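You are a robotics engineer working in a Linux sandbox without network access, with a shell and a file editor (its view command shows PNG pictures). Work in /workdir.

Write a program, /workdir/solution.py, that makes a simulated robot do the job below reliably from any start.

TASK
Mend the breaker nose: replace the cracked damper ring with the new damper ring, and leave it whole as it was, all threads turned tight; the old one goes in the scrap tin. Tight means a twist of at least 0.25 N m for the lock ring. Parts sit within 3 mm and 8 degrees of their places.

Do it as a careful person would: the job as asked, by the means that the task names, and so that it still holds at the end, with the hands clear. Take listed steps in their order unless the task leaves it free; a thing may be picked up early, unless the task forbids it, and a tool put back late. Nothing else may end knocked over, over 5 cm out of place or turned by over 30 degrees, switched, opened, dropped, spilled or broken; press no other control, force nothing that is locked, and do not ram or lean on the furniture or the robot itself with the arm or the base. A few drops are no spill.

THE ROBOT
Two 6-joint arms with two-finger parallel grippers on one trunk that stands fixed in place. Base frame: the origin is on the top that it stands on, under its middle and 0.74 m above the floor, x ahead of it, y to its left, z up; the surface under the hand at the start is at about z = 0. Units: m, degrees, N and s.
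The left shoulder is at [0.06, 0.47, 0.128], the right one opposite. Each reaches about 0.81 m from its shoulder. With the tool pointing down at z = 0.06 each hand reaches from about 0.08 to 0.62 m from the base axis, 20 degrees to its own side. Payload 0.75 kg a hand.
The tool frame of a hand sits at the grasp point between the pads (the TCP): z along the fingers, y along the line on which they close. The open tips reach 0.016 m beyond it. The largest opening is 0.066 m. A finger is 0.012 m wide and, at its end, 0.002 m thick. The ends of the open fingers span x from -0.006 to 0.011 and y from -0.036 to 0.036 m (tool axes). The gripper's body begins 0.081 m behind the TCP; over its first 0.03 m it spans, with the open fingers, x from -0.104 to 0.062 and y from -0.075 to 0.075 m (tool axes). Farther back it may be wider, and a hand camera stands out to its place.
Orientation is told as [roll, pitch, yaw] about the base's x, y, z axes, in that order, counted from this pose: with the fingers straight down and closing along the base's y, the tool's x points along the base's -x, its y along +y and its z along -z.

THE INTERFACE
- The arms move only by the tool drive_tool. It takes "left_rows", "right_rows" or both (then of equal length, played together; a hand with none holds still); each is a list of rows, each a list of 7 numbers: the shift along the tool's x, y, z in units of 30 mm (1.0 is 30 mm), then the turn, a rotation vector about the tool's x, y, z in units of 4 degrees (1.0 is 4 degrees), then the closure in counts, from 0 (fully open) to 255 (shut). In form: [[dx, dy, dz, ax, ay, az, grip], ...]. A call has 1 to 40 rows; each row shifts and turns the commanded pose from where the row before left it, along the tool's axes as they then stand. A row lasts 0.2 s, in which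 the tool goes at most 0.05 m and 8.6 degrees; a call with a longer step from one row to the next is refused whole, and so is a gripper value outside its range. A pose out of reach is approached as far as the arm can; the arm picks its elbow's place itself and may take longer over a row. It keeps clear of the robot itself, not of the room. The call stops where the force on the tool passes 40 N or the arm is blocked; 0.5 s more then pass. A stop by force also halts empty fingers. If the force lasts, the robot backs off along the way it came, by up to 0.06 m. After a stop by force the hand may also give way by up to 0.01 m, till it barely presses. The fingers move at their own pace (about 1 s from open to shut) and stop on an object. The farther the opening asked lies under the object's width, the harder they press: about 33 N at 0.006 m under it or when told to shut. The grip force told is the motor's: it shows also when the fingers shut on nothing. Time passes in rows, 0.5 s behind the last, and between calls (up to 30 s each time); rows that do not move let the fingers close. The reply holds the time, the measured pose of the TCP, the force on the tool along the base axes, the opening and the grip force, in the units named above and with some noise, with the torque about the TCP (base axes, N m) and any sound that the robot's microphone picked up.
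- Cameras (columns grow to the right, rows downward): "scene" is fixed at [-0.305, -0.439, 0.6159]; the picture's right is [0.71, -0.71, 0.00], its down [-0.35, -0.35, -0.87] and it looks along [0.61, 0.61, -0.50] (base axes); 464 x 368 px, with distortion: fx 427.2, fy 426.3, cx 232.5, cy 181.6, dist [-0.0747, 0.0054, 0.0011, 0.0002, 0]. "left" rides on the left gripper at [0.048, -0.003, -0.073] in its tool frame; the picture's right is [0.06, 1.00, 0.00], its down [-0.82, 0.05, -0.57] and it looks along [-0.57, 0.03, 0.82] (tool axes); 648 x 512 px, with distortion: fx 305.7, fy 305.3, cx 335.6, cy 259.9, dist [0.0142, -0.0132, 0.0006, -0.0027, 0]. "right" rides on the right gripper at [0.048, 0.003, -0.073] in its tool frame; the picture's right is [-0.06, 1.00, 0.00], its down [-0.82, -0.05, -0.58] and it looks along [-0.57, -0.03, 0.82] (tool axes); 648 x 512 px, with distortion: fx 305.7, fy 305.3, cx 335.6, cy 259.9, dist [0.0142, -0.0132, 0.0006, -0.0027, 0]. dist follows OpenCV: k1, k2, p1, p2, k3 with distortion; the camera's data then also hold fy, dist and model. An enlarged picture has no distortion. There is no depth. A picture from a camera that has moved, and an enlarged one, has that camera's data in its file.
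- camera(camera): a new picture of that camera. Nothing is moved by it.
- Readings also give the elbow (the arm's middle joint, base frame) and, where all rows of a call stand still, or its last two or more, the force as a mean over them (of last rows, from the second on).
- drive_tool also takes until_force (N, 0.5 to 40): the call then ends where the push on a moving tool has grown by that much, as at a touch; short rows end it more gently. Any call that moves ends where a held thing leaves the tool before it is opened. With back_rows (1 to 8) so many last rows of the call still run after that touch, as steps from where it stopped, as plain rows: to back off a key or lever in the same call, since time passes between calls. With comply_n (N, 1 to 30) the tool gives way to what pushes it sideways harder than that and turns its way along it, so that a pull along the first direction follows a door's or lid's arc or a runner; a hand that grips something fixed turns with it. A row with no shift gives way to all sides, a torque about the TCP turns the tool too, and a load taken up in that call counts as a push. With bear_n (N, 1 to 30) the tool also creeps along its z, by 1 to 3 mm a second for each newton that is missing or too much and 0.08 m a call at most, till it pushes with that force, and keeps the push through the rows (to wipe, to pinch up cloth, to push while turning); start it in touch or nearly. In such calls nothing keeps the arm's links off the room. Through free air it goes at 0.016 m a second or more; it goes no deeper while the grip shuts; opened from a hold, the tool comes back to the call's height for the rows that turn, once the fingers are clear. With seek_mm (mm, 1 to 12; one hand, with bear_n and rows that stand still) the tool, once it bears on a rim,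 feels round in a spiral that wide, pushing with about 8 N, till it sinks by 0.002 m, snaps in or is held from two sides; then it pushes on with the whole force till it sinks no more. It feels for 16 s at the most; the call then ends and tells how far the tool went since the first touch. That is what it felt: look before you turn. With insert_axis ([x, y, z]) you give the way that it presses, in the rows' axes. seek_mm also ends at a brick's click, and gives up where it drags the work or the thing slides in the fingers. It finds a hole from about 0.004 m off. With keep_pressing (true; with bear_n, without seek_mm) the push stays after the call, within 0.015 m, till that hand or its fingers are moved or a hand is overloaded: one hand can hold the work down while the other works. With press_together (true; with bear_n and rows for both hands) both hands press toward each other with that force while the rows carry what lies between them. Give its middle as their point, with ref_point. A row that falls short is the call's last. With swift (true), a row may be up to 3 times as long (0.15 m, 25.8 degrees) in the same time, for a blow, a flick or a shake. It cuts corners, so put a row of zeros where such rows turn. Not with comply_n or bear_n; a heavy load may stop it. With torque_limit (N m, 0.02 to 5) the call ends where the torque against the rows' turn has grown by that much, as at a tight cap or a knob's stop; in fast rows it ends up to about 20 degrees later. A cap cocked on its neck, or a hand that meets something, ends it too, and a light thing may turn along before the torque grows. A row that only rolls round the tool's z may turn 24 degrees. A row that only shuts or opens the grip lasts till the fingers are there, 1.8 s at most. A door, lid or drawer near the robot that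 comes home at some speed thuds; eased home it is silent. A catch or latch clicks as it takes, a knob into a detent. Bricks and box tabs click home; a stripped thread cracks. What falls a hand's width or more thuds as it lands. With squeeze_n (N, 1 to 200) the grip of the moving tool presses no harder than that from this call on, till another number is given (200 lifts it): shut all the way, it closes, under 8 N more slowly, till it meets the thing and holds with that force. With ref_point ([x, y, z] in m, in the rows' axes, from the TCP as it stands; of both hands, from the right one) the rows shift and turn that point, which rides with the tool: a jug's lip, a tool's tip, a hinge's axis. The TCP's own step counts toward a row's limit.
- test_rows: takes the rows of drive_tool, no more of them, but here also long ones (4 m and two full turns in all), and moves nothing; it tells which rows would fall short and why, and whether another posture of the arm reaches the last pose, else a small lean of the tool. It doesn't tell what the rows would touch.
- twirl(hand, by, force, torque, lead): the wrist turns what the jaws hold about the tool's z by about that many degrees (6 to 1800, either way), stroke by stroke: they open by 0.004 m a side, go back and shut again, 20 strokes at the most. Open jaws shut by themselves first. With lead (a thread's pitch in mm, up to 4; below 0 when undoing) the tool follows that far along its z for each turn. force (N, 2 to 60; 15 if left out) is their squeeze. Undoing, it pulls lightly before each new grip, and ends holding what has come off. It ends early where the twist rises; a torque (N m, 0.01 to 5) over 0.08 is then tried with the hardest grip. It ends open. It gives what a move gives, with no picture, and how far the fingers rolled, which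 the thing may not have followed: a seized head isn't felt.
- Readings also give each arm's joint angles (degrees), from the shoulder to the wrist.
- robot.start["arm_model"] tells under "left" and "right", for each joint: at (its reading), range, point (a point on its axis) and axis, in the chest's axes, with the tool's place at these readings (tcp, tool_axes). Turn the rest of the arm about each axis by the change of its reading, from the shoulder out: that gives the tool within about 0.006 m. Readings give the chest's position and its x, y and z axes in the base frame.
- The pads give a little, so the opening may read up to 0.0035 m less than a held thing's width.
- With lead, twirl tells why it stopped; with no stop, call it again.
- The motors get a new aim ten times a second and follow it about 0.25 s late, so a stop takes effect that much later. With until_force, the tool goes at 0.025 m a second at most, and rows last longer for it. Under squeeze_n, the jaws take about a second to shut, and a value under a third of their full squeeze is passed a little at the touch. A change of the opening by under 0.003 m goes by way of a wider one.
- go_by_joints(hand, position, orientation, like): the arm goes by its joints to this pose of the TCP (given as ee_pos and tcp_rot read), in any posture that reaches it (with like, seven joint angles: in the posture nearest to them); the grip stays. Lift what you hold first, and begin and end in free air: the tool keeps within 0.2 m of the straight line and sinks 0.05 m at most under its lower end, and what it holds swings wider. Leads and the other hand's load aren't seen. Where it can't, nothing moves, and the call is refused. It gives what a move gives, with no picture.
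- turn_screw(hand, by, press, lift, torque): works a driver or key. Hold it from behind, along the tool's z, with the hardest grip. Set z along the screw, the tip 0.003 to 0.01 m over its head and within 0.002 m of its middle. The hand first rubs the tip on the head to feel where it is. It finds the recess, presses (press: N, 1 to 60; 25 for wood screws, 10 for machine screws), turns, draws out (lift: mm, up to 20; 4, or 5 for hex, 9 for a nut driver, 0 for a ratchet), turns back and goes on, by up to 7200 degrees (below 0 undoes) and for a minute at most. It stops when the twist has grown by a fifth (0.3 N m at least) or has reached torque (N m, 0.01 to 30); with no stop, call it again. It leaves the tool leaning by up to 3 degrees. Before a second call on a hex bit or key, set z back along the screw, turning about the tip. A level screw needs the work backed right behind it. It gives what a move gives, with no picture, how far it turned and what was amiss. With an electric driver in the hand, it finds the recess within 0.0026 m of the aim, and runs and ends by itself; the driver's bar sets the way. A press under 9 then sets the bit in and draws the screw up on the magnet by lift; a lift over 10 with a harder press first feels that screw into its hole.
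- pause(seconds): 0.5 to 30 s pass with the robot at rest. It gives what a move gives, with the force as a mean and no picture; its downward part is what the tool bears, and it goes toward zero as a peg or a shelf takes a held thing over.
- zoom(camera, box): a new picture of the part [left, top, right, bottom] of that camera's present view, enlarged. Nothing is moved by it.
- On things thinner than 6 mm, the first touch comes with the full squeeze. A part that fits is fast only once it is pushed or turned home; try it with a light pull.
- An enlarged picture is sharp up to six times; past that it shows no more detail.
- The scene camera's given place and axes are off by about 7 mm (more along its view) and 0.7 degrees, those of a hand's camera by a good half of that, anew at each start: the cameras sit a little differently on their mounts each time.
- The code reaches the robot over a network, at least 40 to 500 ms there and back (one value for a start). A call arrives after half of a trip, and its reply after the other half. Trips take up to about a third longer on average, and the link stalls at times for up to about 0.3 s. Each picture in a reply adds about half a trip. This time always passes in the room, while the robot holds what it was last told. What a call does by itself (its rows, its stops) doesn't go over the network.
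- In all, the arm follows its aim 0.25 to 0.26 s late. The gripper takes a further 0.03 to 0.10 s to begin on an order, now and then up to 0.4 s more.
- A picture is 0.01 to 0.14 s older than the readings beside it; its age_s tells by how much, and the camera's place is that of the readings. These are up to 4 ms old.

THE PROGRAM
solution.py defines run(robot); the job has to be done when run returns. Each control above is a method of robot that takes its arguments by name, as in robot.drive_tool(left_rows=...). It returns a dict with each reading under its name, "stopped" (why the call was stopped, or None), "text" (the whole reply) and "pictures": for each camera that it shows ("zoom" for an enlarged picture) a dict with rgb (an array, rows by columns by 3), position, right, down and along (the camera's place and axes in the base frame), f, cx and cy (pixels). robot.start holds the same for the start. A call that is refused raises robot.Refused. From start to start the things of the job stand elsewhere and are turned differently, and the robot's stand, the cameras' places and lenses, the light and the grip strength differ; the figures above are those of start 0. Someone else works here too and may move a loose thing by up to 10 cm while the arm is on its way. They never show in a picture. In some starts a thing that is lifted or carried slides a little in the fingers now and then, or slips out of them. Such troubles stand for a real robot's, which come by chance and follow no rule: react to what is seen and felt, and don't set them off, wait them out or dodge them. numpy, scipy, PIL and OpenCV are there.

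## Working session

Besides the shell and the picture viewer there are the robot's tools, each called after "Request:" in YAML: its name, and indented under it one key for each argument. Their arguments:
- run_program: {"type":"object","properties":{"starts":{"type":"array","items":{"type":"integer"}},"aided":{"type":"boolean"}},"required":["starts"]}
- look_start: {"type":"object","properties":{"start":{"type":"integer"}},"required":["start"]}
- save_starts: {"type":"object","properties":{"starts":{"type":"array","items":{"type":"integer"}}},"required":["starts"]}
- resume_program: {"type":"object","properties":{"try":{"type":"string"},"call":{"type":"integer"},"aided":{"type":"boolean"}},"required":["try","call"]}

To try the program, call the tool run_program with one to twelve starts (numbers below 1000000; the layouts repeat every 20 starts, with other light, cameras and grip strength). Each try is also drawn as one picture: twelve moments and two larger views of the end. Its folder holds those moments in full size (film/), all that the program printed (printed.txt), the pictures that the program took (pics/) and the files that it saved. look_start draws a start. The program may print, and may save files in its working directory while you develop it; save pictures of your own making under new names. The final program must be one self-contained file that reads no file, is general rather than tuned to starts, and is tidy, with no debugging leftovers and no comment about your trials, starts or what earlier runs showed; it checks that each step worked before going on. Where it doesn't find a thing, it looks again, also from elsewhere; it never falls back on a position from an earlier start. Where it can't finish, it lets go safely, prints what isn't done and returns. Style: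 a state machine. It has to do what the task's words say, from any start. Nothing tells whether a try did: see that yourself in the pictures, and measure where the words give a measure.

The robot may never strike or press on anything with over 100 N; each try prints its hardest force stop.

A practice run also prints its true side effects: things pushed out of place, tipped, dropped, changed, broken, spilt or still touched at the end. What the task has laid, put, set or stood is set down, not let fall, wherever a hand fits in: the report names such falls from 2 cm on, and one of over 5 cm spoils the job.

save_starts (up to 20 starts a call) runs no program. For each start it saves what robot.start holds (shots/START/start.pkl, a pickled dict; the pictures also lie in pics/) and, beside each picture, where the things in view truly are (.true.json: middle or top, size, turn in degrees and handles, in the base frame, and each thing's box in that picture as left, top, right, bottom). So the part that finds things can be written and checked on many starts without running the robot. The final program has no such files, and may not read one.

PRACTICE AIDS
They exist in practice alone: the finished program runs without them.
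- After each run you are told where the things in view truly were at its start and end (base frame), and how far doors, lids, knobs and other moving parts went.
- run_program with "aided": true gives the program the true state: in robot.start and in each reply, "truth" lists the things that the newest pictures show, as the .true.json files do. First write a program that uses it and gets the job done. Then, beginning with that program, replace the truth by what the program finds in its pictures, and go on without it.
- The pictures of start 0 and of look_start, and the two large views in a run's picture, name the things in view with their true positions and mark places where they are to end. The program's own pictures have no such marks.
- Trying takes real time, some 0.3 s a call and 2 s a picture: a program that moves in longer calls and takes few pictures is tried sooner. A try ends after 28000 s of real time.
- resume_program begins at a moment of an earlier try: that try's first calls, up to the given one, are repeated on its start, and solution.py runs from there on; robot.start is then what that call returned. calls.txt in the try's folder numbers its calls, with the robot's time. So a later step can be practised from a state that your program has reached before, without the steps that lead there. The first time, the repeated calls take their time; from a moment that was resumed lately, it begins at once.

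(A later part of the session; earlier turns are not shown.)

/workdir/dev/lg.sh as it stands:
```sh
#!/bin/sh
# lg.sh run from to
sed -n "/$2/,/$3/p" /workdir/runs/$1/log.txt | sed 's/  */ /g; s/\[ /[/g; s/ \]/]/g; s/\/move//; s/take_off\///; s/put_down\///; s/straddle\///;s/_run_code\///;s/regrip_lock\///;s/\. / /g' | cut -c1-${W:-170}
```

```bash
cd /workdir; dev/lg.sh 019_start70 'SLIDE_ON lock' '== 391' | grep -v "look$" | cut -c1-130 | head -175
```

```text
== 265 SLIDE_ON lock t 539 real 694
266 r slide_on/travel 16 [-1.4 1.5 177.9] [0 -0.1] j6 1 w 36.8 g 33 [6 10 4.] -0.01 foot [-2.7 0.1 175.2] 
 T lock [-3 0 176.] tilt 1 yaw 25.0
 part lock 0.88 106 tool [1.7 -0 18.2] [-0.1 0.2] world [-3.1 1.2 176.] True
 jig 0.98 158 [1.2 0.2 -0.1]
268 r slide_on/settle 4 [1 1.3 166.5] [0.1 0.2] j6 1 w 36.8 g 34 [9 16 6.] -0.01 foot [0.2 -0.2 164.3] 
 T lock [0 1 164.] tilt 1 yaw 25.0
269 r press/glide 6 [0.7 2 161.9] [0.2 0.5] j6 0 w 36.8 g 33 [-10 -16 -8.] -0.01 foot [-0.1 0.5 159.7] 
 T lock [-1 1 160.] tilt 1 yaw 25.0
270 r press/glide 6 [0.8 2 155.1] [0.1 0.2] j6 0 w 36.8 g 33 [-10 -18 -9.] 0.05 foot [0 0.5 152.8] 
 T lock [0 1 153.] tilt 1 yaw 25.0
271 r press/glide 6 [0.2 1.2 148.5] [-0.1 0.3] j6 1 w 36.8 g 34 [-7 -12 -6.] 0.02 foot [-0.6 -0.3 146.3] 
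 T lock [-1 1 147.] tilt 1 yaw 25.0
272 r press/glide 6 [0.1 1.6 143.2] [0.1 0.] j6 1 w 36.8 g 33 [-12 -24 -11.] 0.03 foot [-0.6 0.1 141.] 
 T lock [-1 1 141.] tilt 1 yaw 25.0
273 r press/glide 6 [-0.6 2.5 136.5] [-0 0.2] j6 1 w 36.8 g 33 [-8 -14 -7.] 0.0 foot [-1.4 1 134.3] 
 T lock [-2 2 135.] tilt 1 yaw 25.0
274 r press/glide 6 [0.1 3 135.6] [0.3 0.8] j6 1 w 36.8 g 33 [-14 -23 -9.] 0.0 foot [-0.7 1.5 133.3] 
275 r press/glide 6 [0.4 3.2 134.9] [0.3 0.8] j6 1 w 36.8 g 34 [-11 -19 -6.] -0.02 foot [-0.4 1.7 132.6] 
 T lock [-1 2 132.] tilt 3 yaw 25.0
276 r draw_off/glide 5 [1.2 2.5 138.9] [-0.2 -0.6] j6 0 w 36.8 g 33 [8 15 2.] 0.0 foot [0.4 1 136.7] 
 T lock [0 2 135.] tilt 4 yaw 25.0
277 r draw_off/glide 11 [0.8 2.9 185.3] [1.5 3.4] j6 0 w 36.8 g 33 [-8 -12 -3.] -0.08 foot [0.1 1.5 183.] 
 T lock [-1 2 183.] tilt 1 yaw 25.0
 part lock 0.83 101 tool [2.1 -0.1 18.] [-3.2 0.2] world [-0.2 2.1 183.2] True
 jig 0.97 143 [1.2 0 -0.]
279 r slide_on/settle 6 [2.3 3.5 156.1] [-0.5 -0.9] j6 1 w 36.8 g 33 [6 10 -1.] -0.06 foot [1.4 1.6 154.1] 
 T lock [1 3 153.] tilt 5 yaw 25.0
280 r slide_on/settle 4 [1.8 4.1 158.7] [-0.3 -0.3] j6 0 w 36.8 g 33 [-6 -13 -8.] 0.06 foot [0.8 2.3 156.7] 
 T lock [1 3 156.] tilt 4 yaw 25.0
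281 r slide_on/settle 5 [1.9 4 160.6] [0 0.] j6 1 w 36.8 g 32 [12 23 8.] 0.0 foot [1 2.1 158.6] 
 T lock [1 3 158.] tilt 4 yaw 25.0
282 r slide_on/settle 4 [1.6 3 167.6] [0.1 0.2] j6 0 w 36.8 g 33 [-5 -11 -5.] 0.0 foot [0.6 1.1 165.6] 
 T lock [0 2 165.] tilt 3 yaw 25.0
283 r slide_on/settle 4 [1.5 3.6 170.] [0.3 0.4] j6 1 w 36.8 g 33 [-4 -7 -1.] 0.06 foot [0.6 1.8 168.] 
 T lock [0 3 167.] tilt 3 yaw 25.0
284 r slide_on/settle 4 [0.8 3.1 170.4] [-0 0.3] j6 0 w 36.8 g 34 [-7 -11 -5.] 0.0 foot [-0.2 1.2 168.3] 
285 r press/glide 6 [2.3 4.2 170.] [0.6 0.9] j6 0 w 36.8 g 33 [-14 -28 -12.] 0.05 foot [1.4 2.4 168.] 
286 r press/glide 6 [1.6 4.9 168.8] [0.3 0.8] j6 0 w 36.8 g 33 [-15 -28 -12.] 0.04 foot [0.7 3.1 166.8] 
287 r draw_off/glide 5 [1.3 4.7 175.9] [1.6 2.9] j6 1 w 36.8 g 33 [3 5 -0.] 0.0 foot [0.4 3 173.8] 
 T lock [0 3 174.] tilt 1 yaw 25.0
 part lock 0.83 100 tool [2 -0 18.1] [-2.8 0.2] world [0.1 3.8 173.6] True
 jig 0.98 138 [0.6 0.1 0.1]
289 r slide_on/settle 6 [2.9 3.7 158.1] [-0.2 -0.3] j6 1 w 36.8 g 33 [14 23 8.] 0.04 foot [1.9 2 156.] 
 T lock [2 3 155.] tilt 4 yaw 25.0
290 r slide_on/settle 4 [2.4 3.2 165.6] [-0 0.] j6 0 w 36.8 g 33 [-12 -21 -11.] 0.04 foot [1.5 1.4 163.5] 
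 T lock [1 2 163.] tilt 4 yaw 25.0
291 r slide_on/settle 4 [3.6 3.1 171.5] [0.2 0.] j6 0 w 36.8 g 33 [-3 -7 -2.] 0.0 foot [2.6 1.3 169.4] 
 T lock [2 2 169.] tilt 4 yaw 25.0
292 r slide_on/settle 4 [2.8 3.7 160.9] [0 -0.1] j6 1 w 36.8 g 33 [-0 -3 -5.] 0.06 foot [1.9 1.9 158.8] 
 T lock [1 3 158.] tilt 4 yaw 25.0
293 r slide_on/settle 4 [1.7 2.5 169.6] [0 0.1] j6 0 w 36.8 g 33 [-14 -25 -12.] 0.01 foot [0.7 0.7 167.5] 
 T lock [0 1 167.] tilt 4 yaw 25.0
294 r slide_on/settle 4 [1.9 2.5 173.1] [0.1 0.4] j6 1 w 36.8 g 32 [-15 -28 -12.] -0.01 foot [1 0.7 171.] 
 T lock [1 1 170.] tilt 3 yaw 25.0
295 r press/glide 6 [2.4 2 168.2] [0.2 0.3] j6 0 w 36.8 g 33 [-9 -17 -8.] 0.0 foot [1.5 0.3 166.1] 
 T lock [1 1 165.] tilt 3 yaw 25.0
296 r press/glide 6 [2.9 4.5 163.7] [0.3 0.7] j6 1 w 36.8 g 33 [4 9 6.] -0.05 foot [2 2.8 161.6] 
 T lock [2 3 161.] tilt 3 yaw 25.0
297 r press/glide 6 [2.7 3.3 156.4] [0.2 0.3] j6 1 w 36.8 g 33 [-7 -14 -8.] -0.01 foot [1.8 1.5 154.3] 
 T lock [1 2 153.] tilt 3 yaw 25.0
298 r press/glide 6 [2.7 3.7 152.1] [0.2 0.6] j6 1 w 36.8 g 33 [-13 -23 -11.] -0.01 foot [1.8 2 150.] 
 T lock [1 3 149.] tilt 3 yaw 25.0
299 r press/glide 6 [2.4 2.7 145.6] [0.1 0.3] j6 0 w 36.8 g 33 [-10 -18 -10.] -0.02 foot [1.5 0.9 143.5] 
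 T lock [1 2 143.] tilt 3 yaw 25.0
300 r press/glide 6 [2 2.9 137.5] [0 0.4] j6 0 w 36.8 g 33 [-4 -7 -6.] 0.01 foot [1 1.2 135.4] 
 T lock [1 2 135.] tilt 3 yaw 25.0
301 r press/glide 6 [2.6 3.1 135.1] [0.5 0.9] j6 0 w 36.8 g 33 [-11 -20 -8.] 0.01 foot [1.7 1.4 133.] 
 T lock [1 2 132.] tilt 3 yaw 25.0
302 r press/glide 6 [2.3 2.8 131.3] [0.1 0.4] j6 0 w 36.7 g 33 [-1 -3 -1.] 0.03 foot [1.4 1.1 129.2] 
 T lock [1 1 126.] tilt 11 yaw 26.0
303 r press/glide 5 [2.4 2.9 131.2] [0.2 0.6] j6 0 w 36.7 g 33 [-7 -13 -4.] 0.04 foot [1.5 1.1 129.1] 
304 r press/glide 5 [2.4 2.7 130.6] [0.3 0.4] j6 0 w 36.7 g 34 [-6 -10 -1.] 0.01 foot [1.4 0.9 128.5] 
 T lock [1 1 124.] tilt 13 yaw 26.0
305 r slide_on/let_go/grip 2 [2.4 2.9 130.8] [0.3 0.5] j6 0 w 52.8 g 0 [-8 -18 -6.] 0.05 foot [1.5 1.1 128.6] 
 T lock [0 0 125.] tilt 0 yaw 28.0
SLIDE_ON: the lock ring stops short of its seat and is gripped anew
!! lock SLIDE_ON: the lock ring stops short of its seat and is gripped anew
== 305 RECOVER lock t 606 real 783
306 r recover/let_go/grip 2 [2.4 3 131.] [0.3 0.5] j6 0 w 52.8 g 0 [-9 -16 -6.] 0.05 
307 r recover/glide 8 [2.2 4.6 174.5] [0.1 0.4] j6 0 w 52.8 g 0 [-9 -17 -10.] 0.07 
 jig 0.99 198 [0.1 0.1 -0.]
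 spindle lock 125.2
== 308 TAKE_OFF lock t 610 real 787
 jig 0.99 199 [-0 0 -0.]
310 r settle 4 [2.5 2.9 179.] [0.1 -0.] j6 0 w 52.8 g 0 [7 13 7.] -0.05 
311 r glide 9 [0.6 2.6 139.] [0.2 0.7] j6 1 w 52.8 g 0 [-12 -22 -8.] 0.03 
312 r settle 4 [1.2 2.9 138.5] [0.4 0.7] j6 0 w 52.8 g 0 [-5 -9 -1.] -0.01 
313 r settle 4 [1.2 2.6 136.9] [0.3 0.6] j6 0 w 52.8 g 0 [2 2 1.] 0.01 
314 r settle 4 [1.2 3 131.2] [0.3 0.6] j6 0 w 52.8 g 0 [-9 -16 -8.] 0.04 
315 r settle 4 [0.3 1.4 133.5] [0.1 0.2] j6 1 w 52.8 g 0 [-2 -6 -2.] -0.01 
316 r settle 4 [0.7 1.4 132.1] [0.1 0.2] j6 1 w 52.8 g 0 [-9 -20 -9.] 0.0 
317 r settle 4 [-0.3 3.1 133.1] [-0.1 0.6] j6 0 w 52.8 g 0 [-10 -20 -8.] -0.02 
318 r settle 4 [0.9 2.7 134.1] [0.2 0.6] j6 1 w 52.8 g 0 [-8 -15 -6.] -0.02 
319 r settle 4 [0.8 2.6 133.] [0.2 0.5] j6 1 w 52.8 g 0 [-12 -22 -9.] 0.0 
320 r settle 4 [1.4 3.2 137.] [0.4 0.8] j6 1 w 52.8 g 0 [-14 -24 -9.] -0.04 
321 r settle 4 [2.3 3.9 137.] [0.7 0.9] j6 1 w 52.8 g 0 [2 2 3.] -0.03 
322 r settle 4 [1.1 2.7 135.7] [0.2 0.6] j6 0 w 52.8 g 0 [-12 -22 -9.] -0.03 
323 r settle 4 [1.1 2.8 136.] [0.3 0.6] j6 0 w 52.8 g 0 [-13 -23 -9.] -0.02 
324 r settle 4 [1.1 2.5 134.7] [0.2 0.5] j6 0 w 52.8 g 0 [-12 -22 -9.] -0.01 
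325 r settle 4 [1.6 3 133.6] [0.3 0.6] j6 1 w 52.8 g 0 [0 -0 -0.] 0.0 
TAKE_OFF: the fingers did not settle round the lock ring
!! lock TAKE_OFF: the fingers did not settle round the lock ring
== 325 RECOVER lock t 635 real 809
326 r recover/let_go/grip 2 [1.6 2.9 133.7] [0.3 0.6] j6 0 w 52.8 g 0 [0 0 -1.] 0.0 
327 r recover/glide 8 [2.4 5.1 166.5] [0 -0.2] j6 1 w 52.8 g 0 [17 30 8.] 0.03 
== 327 CHOOSE lock t 638 real 813
== 327 SCREW lock t 638 real 813
328 r take_hold/travel 13 [1.7 1.7 174.2] [-0 -0.] j6 -150 w 52.8 g 0 [4 8 2.] 0.03 
 jig 0.93 149 [-1 0.5 -0.5]
330 r glide 9 [1.5 2.6 135.9] [0.3 0.6] j6 -149 w 52.8 g 0 [-9 -16 -7.] 0.01 
331 r settle 4 [1.3 1.5 137.9] [0.3 0.3] j6 -149 w 52.8 g 0 [-13 -24 -10.] 0.02 
332 r settle 4 [1.7 1.4 136.9] [0.3 0.4] j6 -149 w 52.8 g 0 [-13 -23 -9.] 0.0 
333 r settle 4 [1.4 2.2 136.8] [0.4 0.5] j6 -149 w 52.8 g 0 [2 2 2.] 0.0 
334 r settle 4 [1.8 2 132.] [0.1 0.4] j6 -149 w 52.8 g 0 [-4 -8 -5.] 0.01 
335 r settle 4 [-0.3 1.5 131.6] [0.2 -0.] j6 -149 w 52.8 g 0 [5 9 4.] -0.05 
336 r settle 4 [0.6 0.9 131.7] [-0.1 0.1] j6 -149 w 52.8 g 0 [-8 -15 -8.] 0.03 
337 r settle 4 [0.8 1 133.4] [-0 0.2] j6 -149 w 52.8 g 0 [-11 -21 -9.] 0.03 
338 r settle 4 [1.9 1.6 133.4] [0.4 0.2] j6 -149 w 52.8 g 0 [5 10 4.] 0.0 
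339 r settle 4 [1.4 1.3 134.5] [0.1 0.3] j6 -149 w 52.8 g 0 [-12 -19 -8.] 0.01 
340 r settle 4 [1.2 1.4 131.9] [0.1 0.3] j6 -150 w 52.8 g 0 [-11 -18 -9.] 0.06 
341 r settle 4 [-0.1 0.7 131.3] [-0.1 -0.1] j6 -149 w 52.8 g 0 [-2 -2 -1.] -0.02 
342 r take_hold/pinch/grip 2 [1.6 -0.2 131.1] [0 -0.1] j6 -149 w 36.7 g 33 [-5 -10 0.] -0.09 
343 r press/glide 5 [1.6 -0.1 131.1] [0.6 0.5] j6 -149 w 36.7 g 33 [-13 -23 -3.] -0.05 
344 r screw/roll 21 [1 -0.2 130.5] [0.3 -0.] j6 150 w 36.7 g 33 [-8 -15 0.] 0.1 
== 344 SCREW lock t 669 real 841
345 r take_hold/let_go/grip 2 [0.8 1.6 130.3] [0.3 0.5] j6 151 w 52.6 g 0 [-2 -3 0.] -0.01 
346 r screw/take_hold 18 [0.6 0.3 132.6] [0.1 0.1] j6 -149 w 52.6 g 0 [-2 -3 -1.] -0.02 
 jig 0.93 135 [0.3 -0.4 0.2]
348 r settle 4 [0.7 1.2 125.5] [-0.2 0.4] j6 -149 w 52.6 g 0 [-3 -5 -5.] 0.01 
349 r settle 4 [1.4 2.6 134.6] [0.5 0.7] j6 -149 w 52.6 g 0 [8 14 6.] 0.0 
350 r settle 4 [0.8 2.3 134.9] [0.4 0.6] j6 -149 w 52.6 g 0 [-12 -22 -8.] 0.02 
351 r settle 4 [1 2.6 134.9] [0.5 0.6] j6 -149 w 52.6 g 0 [-11 -21 -7.] 0.03 
352 r settle 4 [0.6 1.6 132.4] [0.2 0.4] j6 -149 w 52.6 g 0 [-11 -21 -9.] 0.07 
353 r settle 4 [0.3 1.3 129.5] [0.1 0.2] j6 -149 w 52.6 g 0 [-10 -18 -8.] 0.0 
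354 r take_hold/pinch/grip 2 [1 0.2 132.2] [0.1 0.] j6 -149 w 36.8 g 33 [-15 -27 -7.] 0.03 
355 r press/glide 5 [1 0.2 132.1] [0.3 0.3] j6 -149 w 36.8 g 33 [12 20 13.] 0.01 
356 r screw/roll 21 [1.1 -0.3 131.2] [0.5 0.1] j6 150 w 36.8 g 33 [6 14 10.] 0.0 
 T lock [0 0 123.] tilt 0 yaw 152.0
== 356 SCREW lock t 692 real 863
357 r take_hold/let_go/grip 2 [-0.1 0.9 131.2] [0.1 0.4] j6 151 w 52.4 g 0 [-6 -11 -4.] 0.01 
358 r screw/take_hold 18 [0.2 0.4 124.1] [-0.3 -0.6] j6 -149 w 52.4 g 0 [-1 -3 -4.] -0.01 
 jig 0.92 130 [-0 0.1 0.2]
360 r settle 4 [0.4 1 126.4] [-0.2 -0.4] j6 -149 w 52.4 g 0 [-9 -18 -8.] 0.04 
361 r settle 5 [1.2 2.7 128.4] [0.2 0.4] j6 -149 w 52.4 g 0 [4 8 2.] 0.01 
362 r settle 4 [0.6 1.1 132.8] [0.1 0.1] j6 -149 w 52.4 g 0 [-13 -22 -7.] 0.0 
363 r settle 4 [1.1 2.3 132.7] [0.2 0.4] j6 -149 w 52.4 g 0 [6 9 5.] -0.07 
364 r settle 4 [1 2 131.2] [0.1 0.3] j6 -149 w 52.4 g 0 [-10 -20 -9.] 0.03 
365 r settle 4 [1.4 0.9 130.9] [0.2 -0.] j6 -149 w 52.4 g 0 [-12 -21 -8.] -0.02 
366 r settle 4 [1.5 1.2 132.9] [0.2 0.1] j6 -149 w 52.4 g 0 [-12 -22 -9.] -0.01 
367 r settle 4 [1.8 1.6 133.] [0.3 0.3] j6 -149 w 52.4 g 0 [-8 -14 -7.] 0.0 
368 r settle 4 [1.3 1.3 130.9] [0.2 0.1] j6 -149 w 52.4 g 0 [-11 -22 -9.] 0.03 
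369 r settle 4 [0.9 0.9 129.4] [0.1 -0.1] j6 -149 w 52.4 g 0 [-11 -20 -9.] 0.04 
370 r settle 4 [0.2 2.5 129.8] [-0.2 0.4] j6 -149 w 52.4 g 0 [-6 -8 -4.] 0.04 
371 r settle 4 [0.8 1.1 131.2] [0.1 0.] j6 -149 w 52.4 g 0 [-12 -21 -10.] -0.04 
372 r settle 4 [1.1 1.6 131.6] [0.1 0.2] j6 -149 w 52.4 g 0 [-11 -20 -8.] 0.03 
373 r settle 4 [1.2 1.8 131.8] [0.2 0.3] j6 -149 w 52.4 g 0 [-12 -21 -9.] 0.04 
SCREW: the fingers did not settle round the lock ring
!! lock SCREW: the fingers did not settle round the lock ring
== 373 RECOVER lock t 718 real 884
374 r recover/let_go/grip 2 [1.2 1.9 132.] [0.1 0.3] j6 -149 w 52.4 g 0 [-12 -19 -8.] 0.0 
375 r recover/glide 8 [1.8 4 175.] [0.2 0.2] j6 -149 w 52.4 g 0 [-9 -19 -10.] 0.08 
== 375 CHOOSE lock t 722 real 886
== 375 SCREW lock t 722 real 886
 jig 0.92 152 [-0.1 0 -0.5]
377 r glide 9 [1.6 2.4 133.1] [0.3 0.6] j6 -149 w 52.4 g 0 [6 12 5.] -0.03 
378 r settle 4 [0.8 1.5 132.] [0 0.4] j6 -149 w 52.4 g 0 [-9 -15 -6.] 0.01 
379 r settle 4 [1.7 0.8 130.7] [0.3 0.2] j6 -149 w 52.4 g 0 [-5 -9 -5.] 0.01 
380 r settle 4 [1.1 2.1 132.8] [0.4 0.4] j6 -149 w 52.4 g 0 [-11 -23 -9.] -0.03 
381 r settle 4 [0.9 2.2 132.6] [0.4 0.4] j6 -149 w 52.4 g 0 [3 6 4.] 0.0 
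382 r settle 4 [0.8 1.4 129.2] [0 0.3] j6 -149 w 52.4 g 0 [-9 -17 -10.] 0.03 
383 r settle 4 [0.1 0.4 129.3] [-0.2 0.] j6 -149 w 52.4 g 0 [-10 -17 -7.] -0.02 
384 r settle 4 [0.9 1.9 131.6] [0.1 0.4] j6 -149 w 52.4 g 0 [-11 -22 -8.] 0.05 
385 r settle 4 [1 2.1 131.7] [0.2 0.5] j6 -149 w 52.4 g 0 [-10 -19 -8.] 0.06 
386 r settle 4 [1.3 2.7 131.8] [0.5 0.5] j6 -149 w 52.4 g 0 [-1 -5 -1.] 0.07 
```

```bash
cd /workdir && wc -l src/* && cat src/60_arm.py
```

```text
   17 src/00_head.py
   54 src/10_geometry.py
  168 src/20_edges.py
   34 src/30_fingers.py
   44 src/35_table.py
  103 src/40_jig.py
   25 src/45_tin.py
  117 src/50_parts.py
  275 src/60_arm.py
  156 src/70_bench.py
  523 src/80_job.py
 1516 total
# ---------------------------------------------------------------- the arms

JOINTS = [0, 1, 3, 4, 5, 6]
SHOULDER, ROLL = 1, 5
ALL_JOINTS, BUT_SHOULDER = np.ones(6), np.arange(6) != SHOULDER
LOWEST = np.array([-30, -17, 26, -60, -60, -169]) * DEG
HIGHEST = np.array([120, 67, 170, 60, 122, 169]) * DEG
ELBOW_IN = np.array([0, 7, 0, 0, 0, 0]) * DEG
STICKING = np.array([0.15, 1.05, 0.38, 0.25, 0.28, 0.35]) * DEG
SAG = np.array([0, -0.35, 0, 0.3, 0, 0]) * DEG
WIDEST = 66 * MM
TIP = 16 * MM


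def hand_at(position, yaw, lean=0.0):
    """The tool's pose with the fingertips at that place, pointing down but for a lean about their middle."""
    upright = pose(TIP * UP, FINGERS_DOWN)
    step = np.array([0, 0, 2 * MM * abs(lean), 0, lean, 0])
    return level(position, yaw) @ nudged(upright, step, np.array([-3.2 * MM, 0, 0]))


def senses(turns):
    return np.clip(turns / (0.1 * DEG), -1, 1)


class Chain:
    """An arm's kinematics, as its motors know them."""

    def __init__(self, start, side):
        model = start["arm_model"][side]
        chest = np.array(start["chest position"])
        self.home = np.radians(model["at"])[JOINTS]
        self.points = np.array(model["point"])[JOINTS] + chest
        self.axes = [axis / norm(axis) for axis in np.array(model["axis"])[JOINTS]]
        axes = Rotation.from_matrix(np.array(model["tool_axes"]).T).as_matrix()
        self.tool = pose(model["tcp"] + chest, axes)

    def forward(self, joints):
        """The tool's pose and Jacobian."""
        link, axes, points = np.eye(4), [], []
        for axis, point, angle in zip(self.axes, self.points, joints - self.home):
            axes.append(link[:3, :3] @ axis)
            points.append(carried(link, point))
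            rotation = turn(axis * angle)
            link = link @ pose(point - rotation @ point, rotation)
        tool = link @ self.tool
        return tool, np.c_[np.cross(axes, tool[:3, 3] - points), axes].T

    def solve(self, goal, joints, moving=ALL_JOINTS):
        """The joints, from these on, that bring the tool nearest to the goal."""
        weight = np.array([1, 1, 1, 0.05, 0.05, 0.05])
        for _ in range(15):
            tool, slope = self.forward(joints)
            slope = slope * moving * weight[:, None]
            miss = gap(goal, tool) * weight
            step = np.linalg.solve(slope.T @ slope + 1e-7 * np.eye(6), slope.T @ miss)
            joints = joints + step / max(1, abs(step).max() / 0.4)
            if abs(step).max() < 1e-5:
                break
        return joints


class Arm:
    """One arm, moved by the true pose of its tool, which it learns from sightings of the jig.

    The bias holds what the six joints truly have beyond their readings, a shift of the whole arm
    and a shift of the fingers off the wrist's axis.
    """

    def __init__(self, robot, side):
        self.robot, self.side = robot, side
        self.chain = Chain(robot.start, side)
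        self.inward = -np.sign(self.chain.points[SHOULDER][1])
        view = View(robot.start["pictures"][side])
        fit = fit_fingers(view, self.chain.tool, robot.start[side + "_grip_width"])
        self.told_mount = inverse(self.chain.tool) @ view.camera
        self.mount, self.mount_count = inverse(fit.frame) @ view.camera, fit.count
        self.forget()
        self.lag, self.sticking = SAG, STICKING
        self.closure = 0.0
        self.read(robot.start)
        self.aim = self.joints

    # What the arm knows

    def forget(self):
        self.bias = np.zeros(11)
        self.doubt = np.diag([*np.array([4, 1, 1, 3, 3, 4]) * DEG, *np.array([40, 40, 2, 1.5, 1.5]) * MM]) ** 2
        self.sighted_at = None

    def read(self, reply):
        side = self.side
        rotation = Rotation.from_euler("xyz", reply[side + "_tcp_rot"], degrees=True).as_matrix()
        told = pose(reply[side + "_ee_pos"], rotation @ FINGERS_DOWN)
        rounded = np.radians(reply[side + "_joint angles"])[JOINTS]
        self.joints = self.chain.solve(told, rounded, BUT_SHOULDER)
        self.opening = reply[side + "_grip_width"]
        self.squeeze = reply[side + "_gripper_force"]
        self.twist = reply[side + "_wrist_torque"][2]
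        self.reply = reply

    def tool_at(self, joints, bias=None):
        bias = self.bias if bias is None else bias
        return pose(bias[6:9]) @ self.chain.forward(joints + bias[:6])[0] @ pose([*bias[9:], 0])

    @property
    def tool(self):
        return self.tool_at(self.joints)

    @property
    def tips(self):
        return carried(self.tool, TIP * UP)

    @property
    def yaw(self):
        return bearing(-self.tool[:, 0])

    @property
    def shoulder(self):
        return (self.chain.points[SHOULDER] + self.bias[6:9]) * [1, 1, 0]

    def distance(self, position):
        return norm((position - self.shoulder)[..., :2], axis=-1)

    def post(self, swing, distance, height, roll=0):
        """A pose at that distance from the shoulder; swing and roll are in degrees, inward."""
        way = turn(self.inward * swing * DEG * UP)[:, 0]
        return hand_at(self.shoulder + distance * way + height * UP, self.inward * (swing + roll) * DEG)

    def outward(self, position):
        return bearing(position - self.shoulder)

    def joints_for(self, tool, near=None, moving=ALL_JOINTS):
        """The readings at which the tool truly has that pose."""
        if near is None:
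            outward = self.outward(tool[:3, 3])
            roll = wrapped(outward - bearing(-tool[:, 0]))
            near = np.array([self.inward * outward, 0.3, 1.3, 0, 1.5, self.inward * roll])
        goal = pose(-self.bias[6:9]) @ tool @ pose([*-self.bias[9:], 0])
        return wrapped(self.chain.solve(goal, near + self.bias[:6], moving) - self.bias[:6])

    def reaches(self, tool, margin=0):
        joints = self.joints_for(tool)
        return (norm(gap(tool, self.tool_at(joints))) < 1e-4
                and (joints > LOWEST + margin).all() and (joints < HIGHEST).all())

    def within_reach(self, tool):
        """That pose, eased as little as the arm needs: near by moved out, far off leant and drawn in."""
        tips = carried(tool, TIP * UP)
        out = turn(self.outward(tips) * UP)[:, 0]
        for step in range(16):
            if self.distance(tips) < 0.36:
                shift, lean = step, 0
            else:
                shift, lean = min(6 - step, 0), min(step, 6)
            eased = nudged(tool, np.r_[out * shift * 15 * MM, np.cross(out, UP) * lean * 3 * DEG], tips)
            if self.reaches(eased, ELBOW_IN):
                return eased
        raise Trouble(f"the {self.side} arm does not reach that far")

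    def look(self, find_mount=False):
        """A new picture of the hand's camera, with the camera's true pose."""
        view = View(self.robot.camera(camera=self.side)["pictures"][self.side])
        self.joints = self.chain.solve(view.camera @ inverse(self.told_mount), self.joints)
        if find_mount:
            view.camera = self.tool @ self.told_mount
            fit = fit_fingers(view, self.tool, self.opening)
            if fit.count > self.mount_count:
                self.mount, self.mount_count = inverse(fit.frame) @ view.camera, fit.count
        view.camera = self.tool @ self.mount
        cover_fingers(view, self.tool, self.opening)
        return view

    def learn(self, view, fit, jig):
        """Corrects the bias by a sighting of the jig (a Kalman step)."""
        if self.sighted_at is not None:
            moved = min(1.0, 0.1 + norm(self.joints - self.sighted_at))
            self.doubt[:6, :6] += moved * np.diag(np.array([0.1, 0.1, 0.1, 0.3, 0.3, 0.2]) * DEG) ** 2
        self.sighted_at = self.joints
        seen = self.mount @ inverse(view.camera) @ fit.frame
        noise = 4 * inverse(fit.information + np.eye(6))
        noise += np.diag([0.1 * MM] * 3 + [0.03 * DEG] * 3) ** 2

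        def miss_at(bias):
            return gap(inverse(jig) @ self.tool_at(self.joints, bias) @ seen, np.eye(4))

        bias = self.bias
        for _ in range(3):
            miss, slope = slopes(miss_at, bias)
            gain = self.doubt @ slope.T @ inverse(slope @ self.doubt @ slope.T + noise)
            bias = self.bias - gain @ (miss + slope @ (self.bias - bias))
        self.bias, self.doubt = bias, self.doubt - gain @ slope @ self.doubt
        view.camera = self.tool @ self.mount

    # What the arm does

    def roll_rows(self, angle, swing):
        """Rows that turn the hand about its own axis, anticlockwise from above."""
        count = int(np.ceil(abs(angle) / swing + 1e-9))
        self.aim = self.aim - self.inward * angle * np.eye(6)[ROLL]
        return [[0, 0, 0, 0, 0, float(-angle / count / (4 * DEG)), self.closure]] * count

    def rows_to(self, joints, stride=35 * MM):
        """Rows that take the command along a straight line to the pose of these joints."""
        roll = self.inward * (self.aim - joints)[ROLL]
        rows = self.roll_rows(roll, 22 * DEG) if abs(roll) > 45 * DEG else []
        here, there = (self.chain.forward(end)[0] for end in (self.aim, joints))
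        way = gap(there, here)
        count = int(np.ceil(max(1, norm(way[:3]) / stride, norm(way[3:]) / (7 * DEG))))
        for between in np.linspace(self.aim, joints, count + 1)[1:]:
            there = pose(here[:3, 3] + way[:3] / count, self.chain.forward(between)[0][:3, :3])
            step = gap(inverse(here) @ there, np.eye(4)) / ([30 * MM] * 3 + [4 * DEG] * 3)
            rows.append([*step.tolist(), self.closure])
            here = there
        self.aim = joints
        return rows

    def still(self, count):
        return [[0.0] * 6 + [self.closure]] * count

    def drive(self, rows, **options):
        """Plays the rows, and tells whether they ran to their end."""
        for first in range(0, len(rows), 40):
            options[self.side + "_rows"] = rows[first:first + 40]
            self.read(self.robot.drive_tool(**options))
            if self.reply["stopped"] or "as far as the arm can" in self.reply["text"]:
                self.aim = self.joints
                return False
        return True

    def move(self, *tools, stride=35 * MM, halt=1):
        """Goes through the poses. Each joint is led by its friction and eased at the end."""
        rows, joints = [], self.joints
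        for tool in tools:
            before, joints = joints, self.joints_for(tool)
            lead = self.sticking * senses(joints - before)
            rows += self.rows_to(joints + self.lag + lead, stride) + self.still(halt)
        if not self.drive(rows + self.still(2 - halt) + self.rows_to(joints + self.lag)):
            raise Trouble(f"the {self.side} arm was stopped: {self.reply['stopped'] or 'out of reach'}")

    def glide(self, tool, stride=4 * MM):
        """Goes there slowly, along a straight line."""
        start, way = self.tool, gap(tool, self.tool)
        count = int(np.ceil(max(1, norm(way[:3]) / stride)))
        self.move(*(nudged(start, way * (step + 1) / count) for step in range(count)), halt=0)

    def settle(self, tool, sideways, upright, tries=10):
        """Trims the pose in free air, sparing the shoulder, which sticks most."""
        for attempt in range(tries + 1):
            miss = gap(tool, self.tool)
            there = norm(miss[:2]) < sideways and abs(miss[2]) < upright and norm(miss[3:]) < 1.3 * DEG
            if there or attempt == tries:
                return there
            joints = self.joints_for(tool, self.joints, BUT_SHOULDER)
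            if norm(gap(tool, self.tool_at(joints))[3:]) > 0.7 * DEG:
                joints = self.joints_for(tool)
            sense = senses(joints - self.joints)
            self.move(self.tool_at(joints), stride=10 * MM)
            short = joints - self.joints
            self.lag = np.clip(self.lag + 0.2 * short, SAG - 0.8 * DEG, SAG + 0.8 * DEG)
            self.sticking = np.clip(self.sticking + 0.3 * short * sense, 0.3 * STICKING, 1.6 * STICKING)

    def roll(self, angle, swing, **options):
        """Rolls the hand, and tells how far it turned."""
        before = self.joints[ROLL]
        self.drive(self.roll_rows(angle, swing), **options)
        return self.inward * (before - self.joints[ROLL])

    def spread(self, opening):
        """Sets the opening for the moves to come."""
        self.closure = float(np.interp(opening / MM, [0, 6, 18.8, 35, 50, 66], [255, 230, 180, 120, 60, 0]))

    def grip(self, opening):
        self.spread(opening)
        self.drive(self.still(2))
```

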